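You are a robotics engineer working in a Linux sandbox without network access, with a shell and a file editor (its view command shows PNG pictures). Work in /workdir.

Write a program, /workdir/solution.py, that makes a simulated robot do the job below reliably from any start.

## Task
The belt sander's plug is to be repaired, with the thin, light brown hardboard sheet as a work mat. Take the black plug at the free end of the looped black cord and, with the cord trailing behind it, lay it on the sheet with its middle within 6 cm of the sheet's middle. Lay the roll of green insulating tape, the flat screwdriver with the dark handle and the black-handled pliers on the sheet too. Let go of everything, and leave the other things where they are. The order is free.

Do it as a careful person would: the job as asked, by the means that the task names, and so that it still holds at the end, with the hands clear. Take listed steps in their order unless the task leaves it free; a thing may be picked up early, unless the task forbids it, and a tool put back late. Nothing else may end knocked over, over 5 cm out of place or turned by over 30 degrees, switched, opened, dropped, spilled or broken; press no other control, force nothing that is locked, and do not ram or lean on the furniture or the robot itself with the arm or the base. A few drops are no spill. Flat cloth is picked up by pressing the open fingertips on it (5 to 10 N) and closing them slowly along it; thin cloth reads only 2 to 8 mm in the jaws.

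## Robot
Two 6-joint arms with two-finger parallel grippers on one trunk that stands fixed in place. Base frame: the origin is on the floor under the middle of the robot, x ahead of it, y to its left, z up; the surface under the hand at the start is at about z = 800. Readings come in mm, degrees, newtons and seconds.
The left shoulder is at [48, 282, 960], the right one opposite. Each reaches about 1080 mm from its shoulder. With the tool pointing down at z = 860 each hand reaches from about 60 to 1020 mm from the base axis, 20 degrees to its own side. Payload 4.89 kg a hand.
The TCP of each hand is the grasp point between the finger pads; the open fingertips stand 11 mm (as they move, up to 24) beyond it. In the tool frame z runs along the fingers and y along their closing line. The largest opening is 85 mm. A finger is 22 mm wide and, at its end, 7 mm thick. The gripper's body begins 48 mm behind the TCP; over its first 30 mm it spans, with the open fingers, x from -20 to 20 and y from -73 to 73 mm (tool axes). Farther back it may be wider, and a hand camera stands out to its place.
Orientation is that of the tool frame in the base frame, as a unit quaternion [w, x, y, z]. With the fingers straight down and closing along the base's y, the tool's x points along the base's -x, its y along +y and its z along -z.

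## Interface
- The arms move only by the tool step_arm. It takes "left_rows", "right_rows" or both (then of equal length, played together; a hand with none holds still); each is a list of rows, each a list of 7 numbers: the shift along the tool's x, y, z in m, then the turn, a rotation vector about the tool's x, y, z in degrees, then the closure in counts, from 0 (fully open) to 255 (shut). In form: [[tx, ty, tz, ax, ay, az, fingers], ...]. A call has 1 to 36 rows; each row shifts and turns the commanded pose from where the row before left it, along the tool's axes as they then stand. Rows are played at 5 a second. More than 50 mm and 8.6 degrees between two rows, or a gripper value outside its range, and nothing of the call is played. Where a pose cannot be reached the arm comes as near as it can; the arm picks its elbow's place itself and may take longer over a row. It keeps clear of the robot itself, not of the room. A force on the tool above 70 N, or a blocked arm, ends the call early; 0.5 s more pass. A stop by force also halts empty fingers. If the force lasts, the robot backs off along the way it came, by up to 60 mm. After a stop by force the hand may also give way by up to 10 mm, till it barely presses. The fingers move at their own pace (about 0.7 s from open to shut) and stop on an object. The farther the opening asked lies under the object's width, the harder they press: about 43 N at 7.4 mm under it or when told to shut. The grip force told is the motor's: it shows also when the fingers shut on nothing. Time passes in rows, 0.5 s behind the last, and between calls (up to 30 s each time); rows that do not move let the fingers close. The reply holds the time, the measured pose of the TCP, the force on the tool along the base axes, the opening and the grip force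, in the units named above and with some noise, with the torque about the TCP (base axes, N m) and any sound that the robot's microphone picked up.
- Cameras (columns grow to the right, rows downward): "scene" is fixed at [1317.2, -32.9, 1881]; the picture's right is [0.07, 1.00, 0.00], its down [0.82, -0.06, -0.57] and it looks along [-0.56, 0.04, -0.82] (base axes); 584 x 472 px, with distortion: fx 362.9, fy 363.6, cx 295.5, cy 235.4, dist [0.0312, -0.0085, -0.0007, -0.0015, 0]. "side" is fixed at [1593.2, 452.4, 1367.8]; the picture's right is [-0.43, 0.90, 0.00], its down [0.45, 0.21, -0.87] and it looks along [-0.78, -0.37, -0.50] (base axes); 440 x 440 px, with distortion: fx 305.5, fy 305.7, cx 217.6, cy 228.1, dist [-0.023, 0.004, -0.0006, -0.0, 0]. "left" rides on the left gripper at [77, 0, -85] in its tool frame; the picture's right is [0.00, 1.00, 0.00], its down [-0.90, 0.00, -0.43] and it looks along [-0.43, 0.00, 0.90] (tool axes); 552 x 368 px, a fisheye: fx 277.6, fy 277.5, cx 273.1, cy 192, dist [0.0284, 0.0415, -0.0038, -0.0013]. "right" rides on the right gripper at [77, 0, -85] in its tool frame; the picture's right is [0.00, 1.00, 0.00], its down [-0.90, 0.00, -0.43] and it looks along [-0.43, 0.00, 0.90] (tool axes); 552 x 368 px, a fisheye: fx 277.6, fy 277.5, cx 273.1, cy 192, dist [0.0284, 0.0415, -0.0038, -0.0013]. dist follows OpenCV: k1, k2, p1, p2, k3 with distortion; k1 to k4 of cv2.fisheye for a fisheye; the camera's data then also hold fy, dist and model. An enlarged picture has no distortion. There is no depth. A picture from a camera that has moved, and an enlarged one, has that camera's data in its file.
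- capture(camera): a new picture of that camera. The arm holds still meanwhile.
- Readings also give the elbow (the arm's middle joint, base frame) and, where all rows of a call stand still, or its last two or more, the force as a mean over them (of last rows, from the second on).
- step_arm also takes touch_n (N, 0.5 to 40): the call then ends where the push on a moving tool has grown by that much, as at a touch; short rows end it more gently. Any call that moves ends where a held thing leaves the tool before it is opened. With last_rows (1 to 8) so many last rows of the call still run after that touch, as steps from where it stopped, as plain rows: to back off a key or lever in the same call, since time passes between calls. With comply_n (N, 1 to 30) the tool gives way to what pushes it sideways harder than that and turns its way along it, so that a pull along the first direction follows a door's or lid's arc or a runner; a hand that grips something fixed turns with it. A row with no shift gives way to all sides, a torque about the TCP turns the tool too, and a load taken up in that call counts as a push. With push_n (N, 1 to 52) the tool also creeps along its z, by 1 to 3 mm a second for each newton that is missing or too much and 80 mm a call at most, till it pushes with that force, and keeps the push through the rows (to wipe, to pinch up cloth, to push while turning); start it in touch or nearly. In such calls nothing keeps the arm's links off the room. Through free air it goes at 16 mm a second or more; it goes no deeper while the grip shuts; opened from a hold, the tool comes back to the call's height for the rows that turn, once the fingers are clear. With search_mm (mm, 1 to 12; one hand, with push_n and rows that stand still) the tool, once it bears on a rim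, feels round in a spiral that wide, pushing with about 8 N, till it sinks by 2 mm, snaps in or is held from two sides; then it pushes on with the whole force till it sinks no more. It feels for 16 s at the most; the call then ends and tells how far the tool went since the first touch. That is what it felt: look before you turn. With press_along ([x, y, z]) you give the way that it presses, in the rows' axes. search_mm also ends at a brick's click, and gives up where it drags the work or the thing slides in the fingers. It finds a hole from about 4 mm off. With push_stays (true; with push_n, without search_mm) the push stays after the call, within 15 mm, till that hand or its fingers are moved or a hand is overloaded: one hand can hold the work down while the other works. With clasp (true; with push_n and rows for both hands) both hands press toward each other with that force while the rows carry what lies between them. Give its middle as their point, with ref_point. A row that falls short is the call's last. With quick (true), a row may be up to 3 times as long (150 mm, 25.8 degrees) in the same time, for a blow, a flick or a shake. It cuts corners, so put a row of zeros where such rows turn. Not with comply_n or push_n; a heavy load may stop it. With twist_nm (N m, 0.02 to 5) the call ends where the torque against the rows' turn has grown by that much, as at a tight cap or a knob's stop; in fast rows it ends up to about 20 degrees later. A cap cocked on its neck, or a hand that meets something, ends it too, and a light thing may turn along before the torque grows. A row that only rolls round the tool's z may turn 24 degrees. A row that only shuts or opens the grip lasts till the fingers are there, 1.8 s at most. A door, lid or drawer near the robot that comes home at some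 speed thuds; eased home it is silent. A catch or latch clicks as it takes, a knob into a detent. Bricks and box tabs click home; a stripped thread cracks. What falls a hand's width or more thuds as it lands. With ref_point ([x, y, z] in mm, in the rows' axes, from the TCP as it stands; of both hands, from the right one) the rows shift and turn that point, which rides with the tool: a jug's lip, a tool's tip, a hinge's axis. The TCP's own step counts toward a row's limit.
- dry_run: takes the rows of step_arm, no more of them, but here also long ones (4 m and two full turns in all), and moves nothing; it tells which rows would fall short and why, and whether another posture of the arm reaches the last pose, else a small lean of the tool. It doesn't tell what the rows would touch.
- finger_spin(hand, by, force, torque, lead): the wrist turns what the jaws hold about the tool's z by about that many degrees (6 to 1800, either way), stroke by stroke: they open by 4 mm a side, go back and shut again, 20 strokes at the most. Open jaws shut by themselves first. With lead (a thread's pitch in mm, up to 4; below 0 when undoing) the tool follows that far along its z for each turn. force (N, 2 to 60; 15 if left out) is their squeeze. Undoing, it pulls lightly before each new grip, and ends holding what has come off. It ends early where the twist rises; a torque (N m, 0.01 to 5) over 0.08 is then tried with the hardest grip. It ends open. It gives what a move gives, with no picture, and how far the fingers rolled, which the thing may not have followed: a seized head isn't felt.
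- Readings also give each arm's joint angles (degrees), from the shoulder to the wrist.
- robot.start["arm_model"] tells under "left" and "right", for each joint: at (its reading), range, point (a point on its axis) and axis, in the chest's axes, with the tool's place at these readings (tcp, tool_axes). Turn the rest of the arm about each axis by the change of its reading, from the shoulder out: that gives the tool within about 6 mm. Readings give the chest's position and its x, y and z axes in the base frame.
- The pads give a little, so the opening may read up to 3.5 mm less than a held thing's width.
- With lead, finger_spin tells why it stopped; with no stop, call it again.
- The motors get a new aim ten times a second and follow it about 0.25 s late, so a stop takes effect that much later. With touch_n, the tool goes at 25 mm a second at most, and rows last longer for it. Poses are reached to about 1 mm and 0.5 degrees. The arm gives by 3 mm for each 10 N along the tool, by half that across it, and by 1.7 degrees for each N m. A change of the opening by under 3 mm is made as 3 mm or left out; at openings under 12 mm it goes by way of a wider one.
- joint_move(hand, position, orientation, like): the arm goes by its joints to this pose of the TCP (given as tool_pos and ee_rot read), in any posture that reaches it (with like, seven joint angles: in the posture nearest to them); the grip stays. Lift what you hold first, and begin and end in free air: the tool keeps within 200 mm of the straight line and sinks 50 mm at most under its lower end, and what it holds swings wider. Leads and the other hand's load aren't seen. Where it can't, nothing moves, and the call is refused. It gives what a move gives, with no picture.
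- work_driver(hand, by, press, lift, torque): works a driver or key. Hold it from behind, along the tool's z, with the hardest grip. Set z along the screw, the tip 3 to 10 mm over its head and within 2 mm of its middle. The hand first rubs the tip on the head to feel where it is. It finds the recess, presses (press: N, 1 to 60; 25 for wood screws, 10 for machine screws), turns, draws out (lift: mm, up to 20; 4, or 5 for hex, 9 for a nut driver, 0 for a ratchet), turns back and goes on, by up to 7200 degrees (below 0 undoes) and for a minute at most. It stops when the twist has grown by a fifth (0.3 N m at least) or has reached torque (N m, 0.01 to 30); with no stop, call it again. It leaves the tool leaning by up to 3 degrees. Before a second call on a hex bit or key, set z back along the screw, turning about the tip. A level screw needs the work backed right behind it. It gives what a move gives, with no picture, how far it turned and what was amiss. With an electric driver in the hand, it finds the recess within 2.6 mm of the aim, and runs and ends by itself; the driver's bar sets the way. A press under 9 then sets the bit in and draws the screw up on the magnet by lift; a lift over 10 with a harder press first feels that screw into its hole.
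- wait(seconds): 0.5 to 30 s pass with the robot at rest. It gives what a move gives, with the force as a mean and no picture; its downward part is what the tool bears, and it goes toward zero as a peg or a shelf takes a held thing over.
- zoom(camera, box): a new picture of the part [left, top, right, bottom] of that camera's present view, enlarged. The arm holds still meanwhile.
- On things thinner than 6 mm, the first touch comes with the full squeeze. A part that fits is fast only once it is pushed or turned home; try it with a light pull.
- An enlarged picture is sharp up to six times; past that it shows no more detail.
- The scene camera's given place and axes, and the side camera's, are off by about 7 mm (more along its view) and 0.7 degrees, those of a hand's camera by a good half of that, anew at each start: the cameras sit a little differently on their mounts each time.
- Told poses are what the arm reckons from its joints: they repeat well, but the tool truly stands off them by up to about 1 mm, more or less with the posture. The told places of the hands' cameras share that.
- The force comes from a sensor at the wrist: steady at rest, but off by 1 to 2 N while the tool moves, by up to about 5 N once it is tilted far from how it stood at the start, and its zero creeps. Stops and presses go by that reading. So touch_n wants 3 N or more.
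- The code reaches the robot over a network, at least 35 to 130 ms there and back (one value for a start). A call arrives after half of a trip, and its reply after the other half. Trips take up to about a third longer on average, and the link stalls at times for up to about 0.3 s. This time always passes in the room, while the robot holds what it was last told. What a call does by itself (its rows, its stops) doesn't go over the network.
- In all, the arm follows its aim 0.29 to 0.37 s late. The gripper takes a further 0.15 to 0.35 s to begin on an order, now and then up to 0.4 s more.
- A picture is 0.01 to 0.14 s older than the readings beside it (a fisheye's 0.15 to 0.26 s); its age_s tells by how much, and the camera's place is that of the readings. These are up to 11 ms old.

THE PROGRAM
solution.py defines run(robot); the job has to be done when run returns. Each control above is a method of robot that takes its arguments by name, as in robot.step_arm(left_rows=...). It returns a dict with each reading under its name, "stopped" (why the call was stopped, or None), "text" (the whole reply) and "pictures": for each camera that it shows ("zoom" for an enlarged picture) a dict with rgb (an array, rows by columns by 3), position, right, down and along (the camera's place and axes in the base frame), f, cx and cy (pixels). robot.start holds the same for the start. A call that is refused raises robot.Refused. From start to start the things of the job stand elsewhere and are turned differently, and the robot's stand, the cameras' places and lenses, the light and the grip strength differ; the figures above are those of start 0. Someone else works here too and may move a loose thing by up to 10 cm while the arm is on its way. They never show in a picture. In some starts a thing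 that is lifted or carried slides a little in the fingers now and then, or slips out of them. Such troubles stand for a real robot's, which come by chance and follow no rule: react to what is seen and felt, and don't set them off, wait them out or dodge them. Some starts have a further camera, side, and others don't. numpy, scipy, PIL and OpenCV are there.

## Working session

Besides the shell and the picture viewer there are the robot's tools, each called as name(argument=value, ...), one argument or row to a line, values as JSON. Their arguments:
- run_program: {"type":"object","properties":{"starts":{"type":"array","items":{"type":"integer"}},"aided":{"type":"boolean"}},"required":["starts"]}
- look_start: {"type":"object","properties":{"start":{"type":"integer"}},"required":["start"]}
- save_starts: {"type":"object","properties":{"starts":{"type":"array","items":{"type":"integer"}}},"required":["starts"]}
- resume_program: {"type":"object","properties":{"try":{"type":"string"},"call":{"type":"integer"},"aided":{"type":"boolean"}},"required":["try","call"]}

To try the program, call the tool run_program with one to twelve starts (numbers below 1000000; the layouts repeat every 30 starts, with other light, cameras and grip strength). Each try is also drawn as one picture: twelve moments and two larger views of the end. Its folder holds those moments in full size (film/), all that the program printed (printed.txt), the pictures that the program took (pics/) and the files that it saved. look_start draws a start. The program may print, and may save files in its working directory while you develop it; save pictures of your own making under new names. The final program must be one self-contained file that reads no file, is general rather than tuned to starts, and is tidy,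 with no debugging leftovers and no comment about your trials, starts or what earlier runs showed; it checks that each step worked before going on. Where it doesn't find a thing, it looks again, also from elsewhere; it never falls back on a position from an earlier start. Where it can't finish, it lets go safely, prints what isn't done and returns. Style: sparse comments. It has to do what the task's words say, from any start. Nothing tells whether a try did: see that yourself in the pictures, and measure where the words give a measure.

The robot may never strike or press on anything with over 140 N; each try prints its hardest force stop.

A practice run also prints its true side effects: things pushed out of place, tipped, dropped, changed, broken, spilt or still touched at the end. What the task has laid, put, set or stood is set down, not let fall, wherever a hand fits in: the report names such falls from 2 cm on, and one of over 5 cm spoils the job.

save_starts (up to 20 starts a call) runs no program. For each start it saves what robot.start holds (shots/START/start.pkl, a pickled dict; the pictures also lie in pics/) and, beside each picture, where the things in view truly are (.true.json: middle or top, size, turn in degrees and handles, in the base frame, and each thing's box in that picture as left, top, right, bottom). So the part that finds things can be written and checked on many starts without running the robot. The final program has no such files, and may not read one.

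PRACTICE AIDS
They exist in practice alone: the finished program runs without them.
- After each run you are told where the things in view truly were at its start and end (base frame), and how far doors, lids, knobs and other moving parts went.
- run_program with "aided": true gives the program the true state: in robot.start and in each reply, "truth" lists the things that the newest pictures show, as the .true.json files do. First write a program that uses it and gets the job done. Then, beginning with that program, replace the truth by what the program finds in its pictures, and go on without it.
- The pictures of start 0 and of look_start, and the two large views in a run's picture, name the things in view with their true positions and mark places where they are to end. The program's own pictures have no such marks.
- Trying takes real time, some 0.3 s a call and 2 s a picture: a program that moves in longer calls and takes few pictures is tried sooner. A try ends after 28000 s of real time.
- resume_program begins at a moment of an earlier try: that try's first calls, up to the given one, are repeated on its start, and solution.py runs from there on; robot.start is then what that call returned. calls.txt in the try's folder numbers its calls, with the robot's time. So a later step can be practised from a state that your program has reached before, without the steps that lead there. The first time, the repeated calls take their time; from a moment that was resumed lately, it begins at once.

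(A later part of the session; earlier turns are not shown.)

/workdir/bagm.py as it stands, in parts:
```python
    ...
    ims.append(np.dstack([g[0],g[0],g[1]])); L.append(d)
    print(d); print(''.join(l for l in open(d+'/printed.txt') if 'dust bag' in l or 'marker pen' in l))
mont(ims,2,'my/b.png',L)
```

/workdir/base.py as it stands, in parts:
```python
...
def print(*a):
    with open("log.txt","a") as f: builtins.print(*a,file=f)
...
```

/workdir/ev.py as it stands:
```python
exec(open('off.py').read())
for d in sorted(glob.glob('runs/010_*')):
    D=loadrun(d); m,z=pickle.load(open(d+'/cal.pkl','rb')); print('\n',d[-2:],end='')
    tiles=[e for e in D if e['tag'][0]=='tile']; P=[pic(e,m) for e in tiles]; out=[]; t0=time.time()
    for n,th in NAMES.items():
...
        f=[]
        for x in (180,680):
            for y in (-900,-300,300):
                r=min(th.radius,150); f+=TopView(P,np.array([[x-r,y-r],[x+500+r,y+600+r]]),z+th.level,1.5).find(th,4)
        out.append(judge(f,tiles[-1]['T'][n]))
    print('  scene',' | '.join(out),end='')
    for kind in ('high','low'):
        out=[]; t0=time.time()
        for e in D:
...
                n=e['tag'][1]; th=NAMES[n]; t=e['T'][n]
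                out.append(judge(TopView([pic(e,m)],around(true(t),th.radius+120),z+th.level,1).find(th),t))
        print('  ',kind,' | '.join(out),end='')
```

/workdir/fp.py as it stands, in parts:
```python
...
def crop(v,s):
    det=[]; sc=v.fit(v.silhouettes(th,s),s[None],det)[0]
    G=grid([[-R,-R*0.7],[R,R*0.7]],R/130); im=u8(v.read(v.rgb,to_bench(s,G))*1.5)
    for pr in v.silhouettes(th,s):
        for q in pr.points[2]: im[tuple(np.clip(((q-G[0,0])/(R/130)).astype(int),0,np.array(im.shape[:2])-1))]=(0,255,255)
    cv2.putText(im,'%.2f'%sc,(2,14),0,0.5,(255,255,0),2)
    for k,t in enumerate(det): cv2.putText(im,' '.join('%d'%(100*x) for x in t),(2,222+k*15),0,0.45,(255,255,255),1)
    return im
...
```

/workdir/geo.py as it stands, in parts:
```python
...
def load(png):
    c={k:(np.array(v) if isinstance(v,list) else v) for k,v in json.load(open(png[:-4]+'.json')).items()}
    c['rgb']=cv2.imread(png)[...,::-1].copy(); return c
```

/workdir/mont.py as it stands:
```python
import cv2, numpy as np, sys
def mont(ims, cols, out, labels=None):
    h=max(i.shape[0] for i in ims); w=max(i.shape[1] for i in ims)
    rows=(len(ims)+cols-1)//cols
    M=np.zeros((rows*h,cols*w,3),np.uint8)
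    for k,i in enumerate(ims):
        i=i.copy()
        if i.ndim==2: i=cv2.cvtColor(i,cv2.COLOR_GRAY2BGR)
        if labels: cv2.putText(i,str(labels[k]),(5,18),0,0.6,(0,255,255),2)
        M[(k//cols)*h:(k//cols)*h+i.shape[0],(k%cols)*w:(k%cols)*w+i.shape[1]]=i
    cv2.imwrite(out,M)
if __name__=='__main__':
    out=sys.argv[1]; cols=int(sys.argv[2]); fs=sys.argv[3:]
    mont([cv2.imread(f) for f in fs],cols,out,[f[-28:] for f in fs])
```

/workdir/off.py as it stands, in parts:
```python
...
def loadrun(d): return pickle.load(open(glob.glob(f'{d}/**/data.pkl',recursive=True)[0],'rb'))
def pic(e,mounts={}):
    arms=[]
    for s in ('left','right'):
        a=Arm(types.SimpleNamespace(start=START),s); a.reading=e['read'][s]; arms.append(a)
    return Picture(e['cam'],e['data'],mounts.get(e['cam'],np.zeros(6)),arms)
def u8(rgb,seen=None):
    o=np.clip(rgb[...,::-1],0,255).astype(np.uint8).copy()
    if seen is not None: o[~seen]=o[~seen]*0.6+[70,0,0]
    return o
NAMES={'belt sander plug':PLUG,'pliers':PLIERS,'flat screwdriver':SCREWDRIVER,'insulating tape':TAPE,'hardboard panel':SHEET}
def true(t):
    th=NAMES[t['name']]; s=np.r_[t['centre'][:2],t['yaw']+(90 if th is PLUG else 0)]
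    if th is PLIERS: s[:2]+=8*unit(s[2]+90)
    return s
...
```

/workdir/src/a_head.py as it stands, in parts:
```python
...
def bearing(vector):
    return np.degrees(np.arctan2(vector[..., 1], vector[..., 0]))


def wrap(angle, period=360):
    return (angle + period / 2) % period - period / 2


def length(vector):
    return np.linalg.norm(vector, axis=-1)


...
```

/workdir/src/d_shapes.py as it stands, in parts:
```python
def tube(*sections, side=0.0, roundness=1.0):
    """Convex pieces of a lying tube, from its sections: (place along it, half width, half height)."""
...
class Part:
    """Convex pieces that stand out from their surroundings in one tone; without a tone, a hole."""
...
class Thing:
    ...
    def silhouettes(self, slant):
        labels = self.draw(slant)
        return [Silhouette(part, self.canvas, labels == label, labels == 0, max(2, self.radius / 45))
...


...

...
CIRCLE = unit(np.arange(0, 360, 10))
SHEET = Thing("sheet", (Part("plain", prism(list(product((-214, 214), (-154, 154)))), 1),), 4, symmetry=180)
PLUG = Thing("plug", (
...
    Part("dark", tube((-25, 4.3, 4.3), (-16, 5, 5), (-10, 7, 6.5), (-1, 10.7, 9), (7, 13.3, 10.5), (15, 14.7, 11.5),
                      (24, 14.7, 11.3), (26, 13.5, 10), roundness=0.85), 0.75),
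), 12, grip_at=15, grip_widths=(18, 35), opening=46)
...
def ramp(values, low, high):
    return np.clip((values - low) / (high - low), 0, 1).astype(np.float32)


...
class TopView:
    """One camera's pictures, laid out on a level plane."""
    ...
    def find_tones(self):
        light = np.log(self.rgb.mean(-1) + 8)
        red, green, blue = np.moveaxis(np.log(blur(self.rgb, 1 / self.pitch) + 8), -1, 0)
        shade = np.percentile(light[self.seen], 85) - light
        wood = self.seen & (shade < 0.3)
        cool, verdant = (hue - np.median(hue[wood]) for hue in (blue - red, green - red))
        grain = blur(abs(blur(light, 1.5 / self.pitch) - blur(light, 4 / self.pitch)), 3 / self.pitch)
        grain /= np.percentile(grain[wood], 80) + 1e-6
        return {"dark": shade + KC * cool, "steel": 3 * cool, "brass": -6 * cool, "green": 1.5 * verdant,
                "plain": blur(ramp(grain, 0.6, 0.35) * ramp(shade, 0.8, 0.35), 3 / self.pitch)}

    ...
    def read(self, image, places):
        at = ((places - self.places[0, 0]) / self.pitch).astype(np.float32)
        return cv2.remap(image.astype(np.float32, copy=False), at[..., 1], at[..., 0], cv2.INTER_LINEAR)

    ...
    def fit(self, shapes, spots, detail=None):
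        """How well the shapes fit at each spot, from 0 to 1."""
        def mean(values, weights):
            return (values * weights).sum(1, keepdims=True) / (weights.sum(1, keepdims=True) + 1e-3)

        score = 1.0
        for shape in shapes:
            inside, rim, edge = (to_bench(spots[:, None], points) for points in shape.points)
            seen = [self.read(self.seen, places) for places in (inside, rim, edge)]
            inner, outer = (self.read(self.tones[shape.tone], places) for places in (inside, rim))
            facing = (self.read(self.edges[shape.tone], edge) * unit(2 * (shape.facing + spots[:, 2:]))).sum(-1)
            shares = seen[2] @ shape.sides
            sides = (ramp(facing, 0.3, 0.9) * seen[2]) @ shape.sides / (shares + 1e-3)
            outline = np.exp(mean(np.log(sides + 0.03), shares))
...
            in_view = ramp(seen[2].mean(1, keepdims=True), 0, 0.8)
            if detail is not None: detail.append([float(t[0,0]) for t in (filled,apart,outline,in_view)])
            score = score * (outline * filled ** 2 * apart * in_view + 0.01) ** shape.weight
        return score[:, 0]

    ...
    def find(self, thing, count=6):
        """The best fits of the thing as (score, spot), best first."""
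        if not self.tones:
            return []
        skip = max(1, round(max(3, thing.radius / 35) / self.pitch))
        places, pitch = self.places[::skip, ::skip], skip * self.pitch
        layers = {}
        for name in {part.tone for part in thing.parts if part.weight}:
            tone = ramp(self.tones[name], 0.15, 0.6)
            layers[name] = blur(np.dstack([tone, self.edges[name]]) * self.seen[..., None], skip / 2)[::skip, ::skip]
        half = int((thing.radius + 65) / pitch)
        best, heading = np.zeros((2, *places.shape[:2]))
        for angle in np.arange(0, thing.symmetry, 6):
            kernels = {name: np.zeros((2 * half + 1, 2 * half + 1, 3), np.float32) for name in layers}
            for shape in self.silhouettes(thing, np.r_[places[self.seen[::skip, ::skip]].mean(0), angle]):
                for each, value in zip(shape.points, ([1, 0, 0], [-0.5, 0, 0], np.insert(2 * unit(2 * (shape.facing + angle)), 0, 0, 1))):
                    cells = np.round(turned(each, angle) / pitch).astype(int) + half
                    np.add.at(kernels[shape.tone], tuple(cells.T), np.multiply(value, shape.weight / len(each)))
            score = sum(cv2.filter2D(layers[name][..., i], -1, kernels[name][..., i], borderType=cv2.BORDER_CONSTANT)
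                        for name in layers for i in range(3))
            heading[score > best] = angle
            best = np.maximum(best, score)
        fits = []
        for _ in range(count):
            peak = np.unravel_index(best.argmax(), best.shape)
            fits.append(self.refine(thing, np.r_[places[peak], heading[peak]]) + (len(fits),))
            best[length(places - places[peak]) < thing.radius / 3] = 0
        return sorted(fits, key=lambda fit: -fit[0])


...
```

View /workdir/my/a.png

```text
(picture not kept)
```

```bash
cd /workdir && python3 - <<'E'
s=open('src/d_shapes.py').read()
s=s.replace("for label, part in enumerate(self.parts, 1) if part.tone]","for label, part in enumerate(self.parts, 1) if part.weight]")
s=s.replace('''    Part("dark", tube((-44, 3.4, 3.4), (-24, 3.4, 3.4)), 0.25),
''','''    Part("dark", tube((-56, 8, 4), (-48, 4, 4))),
    Part("dark", tube((-48, 3.4, 3.4), (-25, 3.4, 3.4)), 0.25),
    Part("brass", tube((28, 1, 3), (41, 1, 3), side=6.3) + tube((28, 1, 3), (41, 1, 3), side=-6.3), WB),
''').replace("CIRCLE = unit","WB=float(os.environ.get('WB',0.1))\nCIRCLE = unit")
s=s.replace('''tube((-24, 4.3, 4.3), (-15, 5, 5), (-9, 7, 6.5), (0, 10.7, 9), (8, 13.3, 10.5), (16, 14.7, 11.5),
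                      (25, 14.7, 11.3), (27.5, 13.5, 10)''','''tube((-25, 4.3, 4.3), (-16, 5, 5), (-10, 7, 6.5), (-1, 10.7, 9), (7, 13.3, 10.5), (15, 14.7, 11.5),
                      (24, 14.7, 11.3), (26, 13.5, 10)''')
a=s.index("            ground = np.percentile"); b=s.index("            in_view =")
s=s[:a]+'''            ground, level = (np.percentile(np.where(shown > 0.5, values, mean(values, shown)), share, 1, keepdims=True)
                             for values, shown, share in ((outer, seen[1], 30), (inner, seen[0], 75)))
            filled = mean(ramp((inner - ground) / np.maximum(level - ground, 0.45), 0.3, 0.6), seen[0])
            apart = mean(ramp(level - outer, 0, np.maximum(level - ground, 0.45) / 2), seen[1])
'''+s[b:]
s=s.replace('"steel": 3 * cool,','"steel": 3 * cool, "brass": -6 * cool,')
s=s.replace("{part.tone for part in thing.parts if part.tone}","{part.tone for part in thing.parts if part.weight}")
open('src/d_shapes.py','w').write(s)
s=open('ev.py').read()
s=s.replace("for n,th in NAMES.items():\n","for n,th in NAMES.items():\n        if len(sys.argv)>1 and th.name not in sys.argv: continue\n").replace("if e['tag'][0]==kind:","if e['tag'][0]==kind and (len(sys.argv)<2 or NAMES[e['tag'][1]].name in sys.argv):").replace("print(d)","print('\\n',d[-2:],end='')").replace(",round(time.time()-t0,1))",",end='')")
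open('ev.py','w').write(s)
s=open('fp.py').read().replace("235+k*16","222+k*15"); open('fp.py','w').write(s)
E
(WB=0 python3 ev.py plug screwdriver > my/ev.txt &  python3 fp.py "belt sander plug"; python3 ev.py plug; wait); cat my/ev.txt
```

```text
 t1  scene plug 0.61#0(-3,-3,+0)/0.27   high plug 0.52#0(-2,+0,+1)/0.17   low plug 0.51#0(-1,-0,+1)/0.18
 11  scene plug 0.55#0(+1,+0,+1)/0.41   high plug 0.53#0(-0,+0,+1)/0.23   low plug 0.50#0(+0,+0,+1)/0.21
 30  scene plug 0.47#0(+3,-1,+1)/0.27   high plug 0.48#0(+1,-1,+1)/0.18   low plug 0.48#0(+2,-0,+1)/0.18
 35  scene plug 0.49#0(+0,-0,-1)/0.29   high plug 0.50#0(-1,-0,+0)/0.17   low plug 0.49#0(-0,+1,+1)/0.21
 39  scene plug 0.46#0(-1,-1,-2)/0.28   high plug 0.48#0(-1,-1,+0)/0.17   low plug 0.52#0(-1,-0,+1)/0.21
 44  scene plug 0.49#0(+1,+1,+1)/0.30   high plug 0.46#0(-1,-0,+1)/0.16   low plug 0.51#0(-1,-0,+1)/0.17
 45  scene plug 0.46#0(+0,+0,-1)/0.37   high plug 0.47#0(-0,+0,+0)/0.20   low plug 0.49#0(+0,+0,+1)/0.20
 47  scene plug 0.47#0(-2,-3,-3)/0.27   high plug 0.50#0(-2,+0,+1)/0.22   low plug 0.48#0(-0,-1,+1)/0.22
 t1  scene plug 0.68#0(-4,-2,+2)/0.38 | scre 0.76#0(+1,-0,-2)/0.24   high plug 0.57#0(-2,+1,+1)/0.34 | scre 0.70#0(+1,+0,-1)/0.14   low plug 0.56#0(-0,+0,+1)/0.28 | scre 0.58#0(+2,+0,-0)/0.18
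 11  scene plug 0.67#0(+0,-0,+0)/0.50 | scre 0.81#0(-4,+2,+1)/0.33   high plug 0.58#0(-1,-0,+1)/0.36 | scre 0.76#0(-2,+0,+0)/0.20   low plug 0.56#0(+0,+0,+1)/0.34 | scre 0.52#0(-5,+0,+0)/0.19
 30  scene plug 0.56#0(+2,-0,+1)/0.35 | scre 0.43#0(-1,-3,-3)/0.30   high plug 0.52#0(+1,-1,+0)/0.32 | scre 0.69#0(-4,-1,-1)/0.17   low plug 0.54#0(+2,-1,+0)/0.26 | scre 0.53#0(-4,-1,-1)/0.12
 35  scene plug 0.55#0(-1,-1,-1)/0.41 | scre 0.43#0(+3,+1,+4)/0.26   high plug 0.54#0(-1,-0,+0)/0.35 | scre 0.67#0(-1,-3,+0)/0.09   low plug 0.54#0(-0,+1,+1)/0.31 | scre 0.55#0(-6,-4,-1)/0.14
 39  scene plug 0.49#0(-2,-1,-2)/0.44 | scre 0.48#0(+1,+2,+3)/0.31   high plug 0.52#0(-1,-1,+0)/0.26 | scre 0.75#0(-2,-0,-0)/0.10   low plug 0.57#0(-1,-0,+1)/0.32 | scre 0.49#0(-4,-0,-1)/0.05
 44  scene plug 0.59#0(+1,+1,+1)/0.37 | scre 0.68#0(+1,-2,-3)/0.40   high plug 0.51#0(-0,-1,+0)/0.26 | scre 0.72#0(+0,-0,-0)/0.18   low plug 0.56#0(-0,+0,+1)/0.25 | scre 0.58#0(+3,+0,+0)/0.12
 45  scene plug 0.58#0(-1,+1,+1)/0.45 | scre 0.71#0(-1,-2,-1)/0.33   high plug 0.51#0(+0,-0,-1)/0.32 | scre 0.68#0(-1,-1,-1)/0.12   low plug 0.54#0(+0,+0,+0)/0.31 | scre 0.51#0(-5,-1,-0)/0.11
 47  scene plug 0.51#0(-2,-2,-2)/0.39 | scre 0.75#0(+0,-1,-3)/0.40   high plug 0.56#0(-1,-0,+0)/0.34 | scre 0.68#0(+0,+1,-0)/0.25   low plug 0.54#0(-0,-1,+1)/0.34 | scre 0.59#0(+2,+0,-0)/0.09
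```

View /workdir/my/a.png

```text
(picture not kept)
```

```bash
cd /workdir && cat > t.py <<'E'
exec(open('off.py').read())
import json
for k in range(20):
    T={}
    for f in glob.glob(f'shots/{k}/**/*.true.json',recursive=True):
        j=json.load(open(f)); j=j if isinstance(j,list) else j.get('things',j)
        for t in j: T[t['name']]=t
    if k==0:
        for n,t in T.items(): print(n,{a:b for a,b in t.items() if a not in('name','box')})
    p=true(T['pliers']); out=p[:2]-[60,420]; sd=[t for n,t in T.items() if 'sheet sander' in n]
    print(k,'pliers',p,'reach %.0f rel %.0f'%(length(out),wrap(p[2]-bearing(out),180)),'sander',sd and np.array(sd[0]['centre'][:2])-p[:2],'sheet-plug',true(T['hardboard panel'])[:2]-true(T['belt sander plug'])[:2])
D=loadrun('runs/010_start30'); m,z=pickle.load(open('runs/010_start30/cal.pkl','rb'))
v=TopView([pic(e,m) for e in D if e['tag'][0]=='tile'],np.array([[150,-1100],[1250,1100]]),z,1.4); cv2.imwrite('my/a.png',u8(v.rgb*1.5,v.seen))
E
python3 t.py; ls runs/009_start1 runs/009_start1/*
```

```text
belt sander plug {'centre': [907.0, -507.0, 812.0], 'size': [31.0, 23.0, 50.0], 'yaw': -18.0, 'tilt': 87, 'foot_top_z': [798.0, 826.0]}
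hardboard panel {'centre': [803.0, -34.0, 802.0], 'size': [440.0, 320.0, 4.0], 'yaw': 57.0, 'tilt': 0, 'foot_top_z': [800.0, 804.0]}
insulating tape {'centre': [562.0, 301.0, 809.0], 'size': [62.0, 62.0, 19.0], 'yaw': -2.0, 'tilt': 0, 'foot_top_z': [800.0, 819.0]}
flat screwdriver {'centre': [310.0, 16.0, 813.0], 'size': [215.0, 32.0, 32.0], 'yaw': 167.0, 'tilt': 5, 'foot_top_z': [792.0, 834.0]}
pliers {'centre': [1011.0, 509.0, 808.0], 'size': [173.0, 40.0, 16.0], 'yaw': 92.0, 'tilt': 1, 'foot_top_z': [798.0, 817.0], 'handles': [[1005.0, 469.0, 807.0]]}
short mitred rail {'centre': [580.0, 473.0, 806.0], 'size': [452.0, 72.0, 13.0], 'yaw': -172.0, 'tilt': 0, 'foot_top_z': [800.0, 813.0]}
pencil {'centre': [761.0, 441.0, 804.0], 'size': [8.0, 7.0, 147.0], 'yaw': 103.0, 'tilt': 90, 'foot_top_z': [800.0, 808.0]}
0 pliers [1003.   508.7   92. ] reach 947 rel 87 sander [] sheet-plug [-104.  473.]
1 pliers [993.  466.9   7. ] reach 934 rel 4 sander [] sheet-plug [-14. 482.]
2 pliers [988.7 598.3  66. ] reach 946 rel 55 sander [] sheet-plug [-116.  418.]
3 pliers [976.4 412.5  56. ] reach 916 rel 56 sander [] sheet-plug [-29. 410.]
4 pliers [985.1 302.   83. ] reach 933 rel -90 sander [] sheet-plug [-235.  431.]
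5 pliers [820.2 396.2 167. ] reach 761 rel -11 sander [] sheet-plug [-96. 455.]
6 pliers [942.  643.8 141. ] reach 910 rel -53 sander [] sheet-plug [-48. 461.]
7 pliers [969.  444.6  86. ] reach 909 rel 84 sander [] sheet-plug [-169.  390.]
8 pliers [ 979.   569.8 -131. ] reach 931 rel 40 sander [] sheet-plug [-55. 501.]
9 pliers [1036.6  405.2 -136. ] reach 977 rel 45 sander [] sheet-plug [-125.  449.]
10 pliers [776.1 371.6 100. ] reach 718 rel -76 sander [] sheet-plug [  5. 445.]
11 pliers [1024.9  610.   179. ] reach 983 rel -12 sander [] sheet-plug [-195.  504.]
12 pliers [938.1 644.   97. ] reach 906 rel 83 sander [] sheet-plug [  3. 514.]
13 pliers [1013.5  318.7  -70. ] reach 959 rel -64 sander [] sheet-plug [-88. 447.]
14 pliers [933.9 461.3 165. ] reach 875 rel -18 sander [-214.9  251.7] sheet-plug [-124.  506.]
15 pliers [989.1 383.9  98. ] reach 930 rel -80 sander [] sheet-plug [-157.  415.]
16 pliers [959.  375.1 119. ] reach 900 rel -58 sander [] sheet-plug [-103.  451.]
17 pliers [1033.4  530.5  108. ] reach 980 rel -78 sander [] sheet-plug [-81. 501.]
18 pliers [1008.9  533.     1. ] reach 956 rel -6 sander [-239.9  230. ] sheet-plug [-90. 523.]
19 pliers [880.1 454.8  14. ] reach 821 rel 12 sander [] sheet-plug [-38. 475.]
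runs/009_start1/calls.txt
runs/009_start1/film.png
runs/009_start1/printed.txt
runs/009_start1/solution.py

runs/009_start1:
calls.txt
film
film.png
printed.txt
solution.py

runs/009_start1/film:
00_0s.png
01_6s.png
02_6s.png
03_12s.png
04_12s.png
05_18s.png
06_18s.png
07_26s.png
08_26s.png
09_34s.png
10_34s.png
11_34s.png
```

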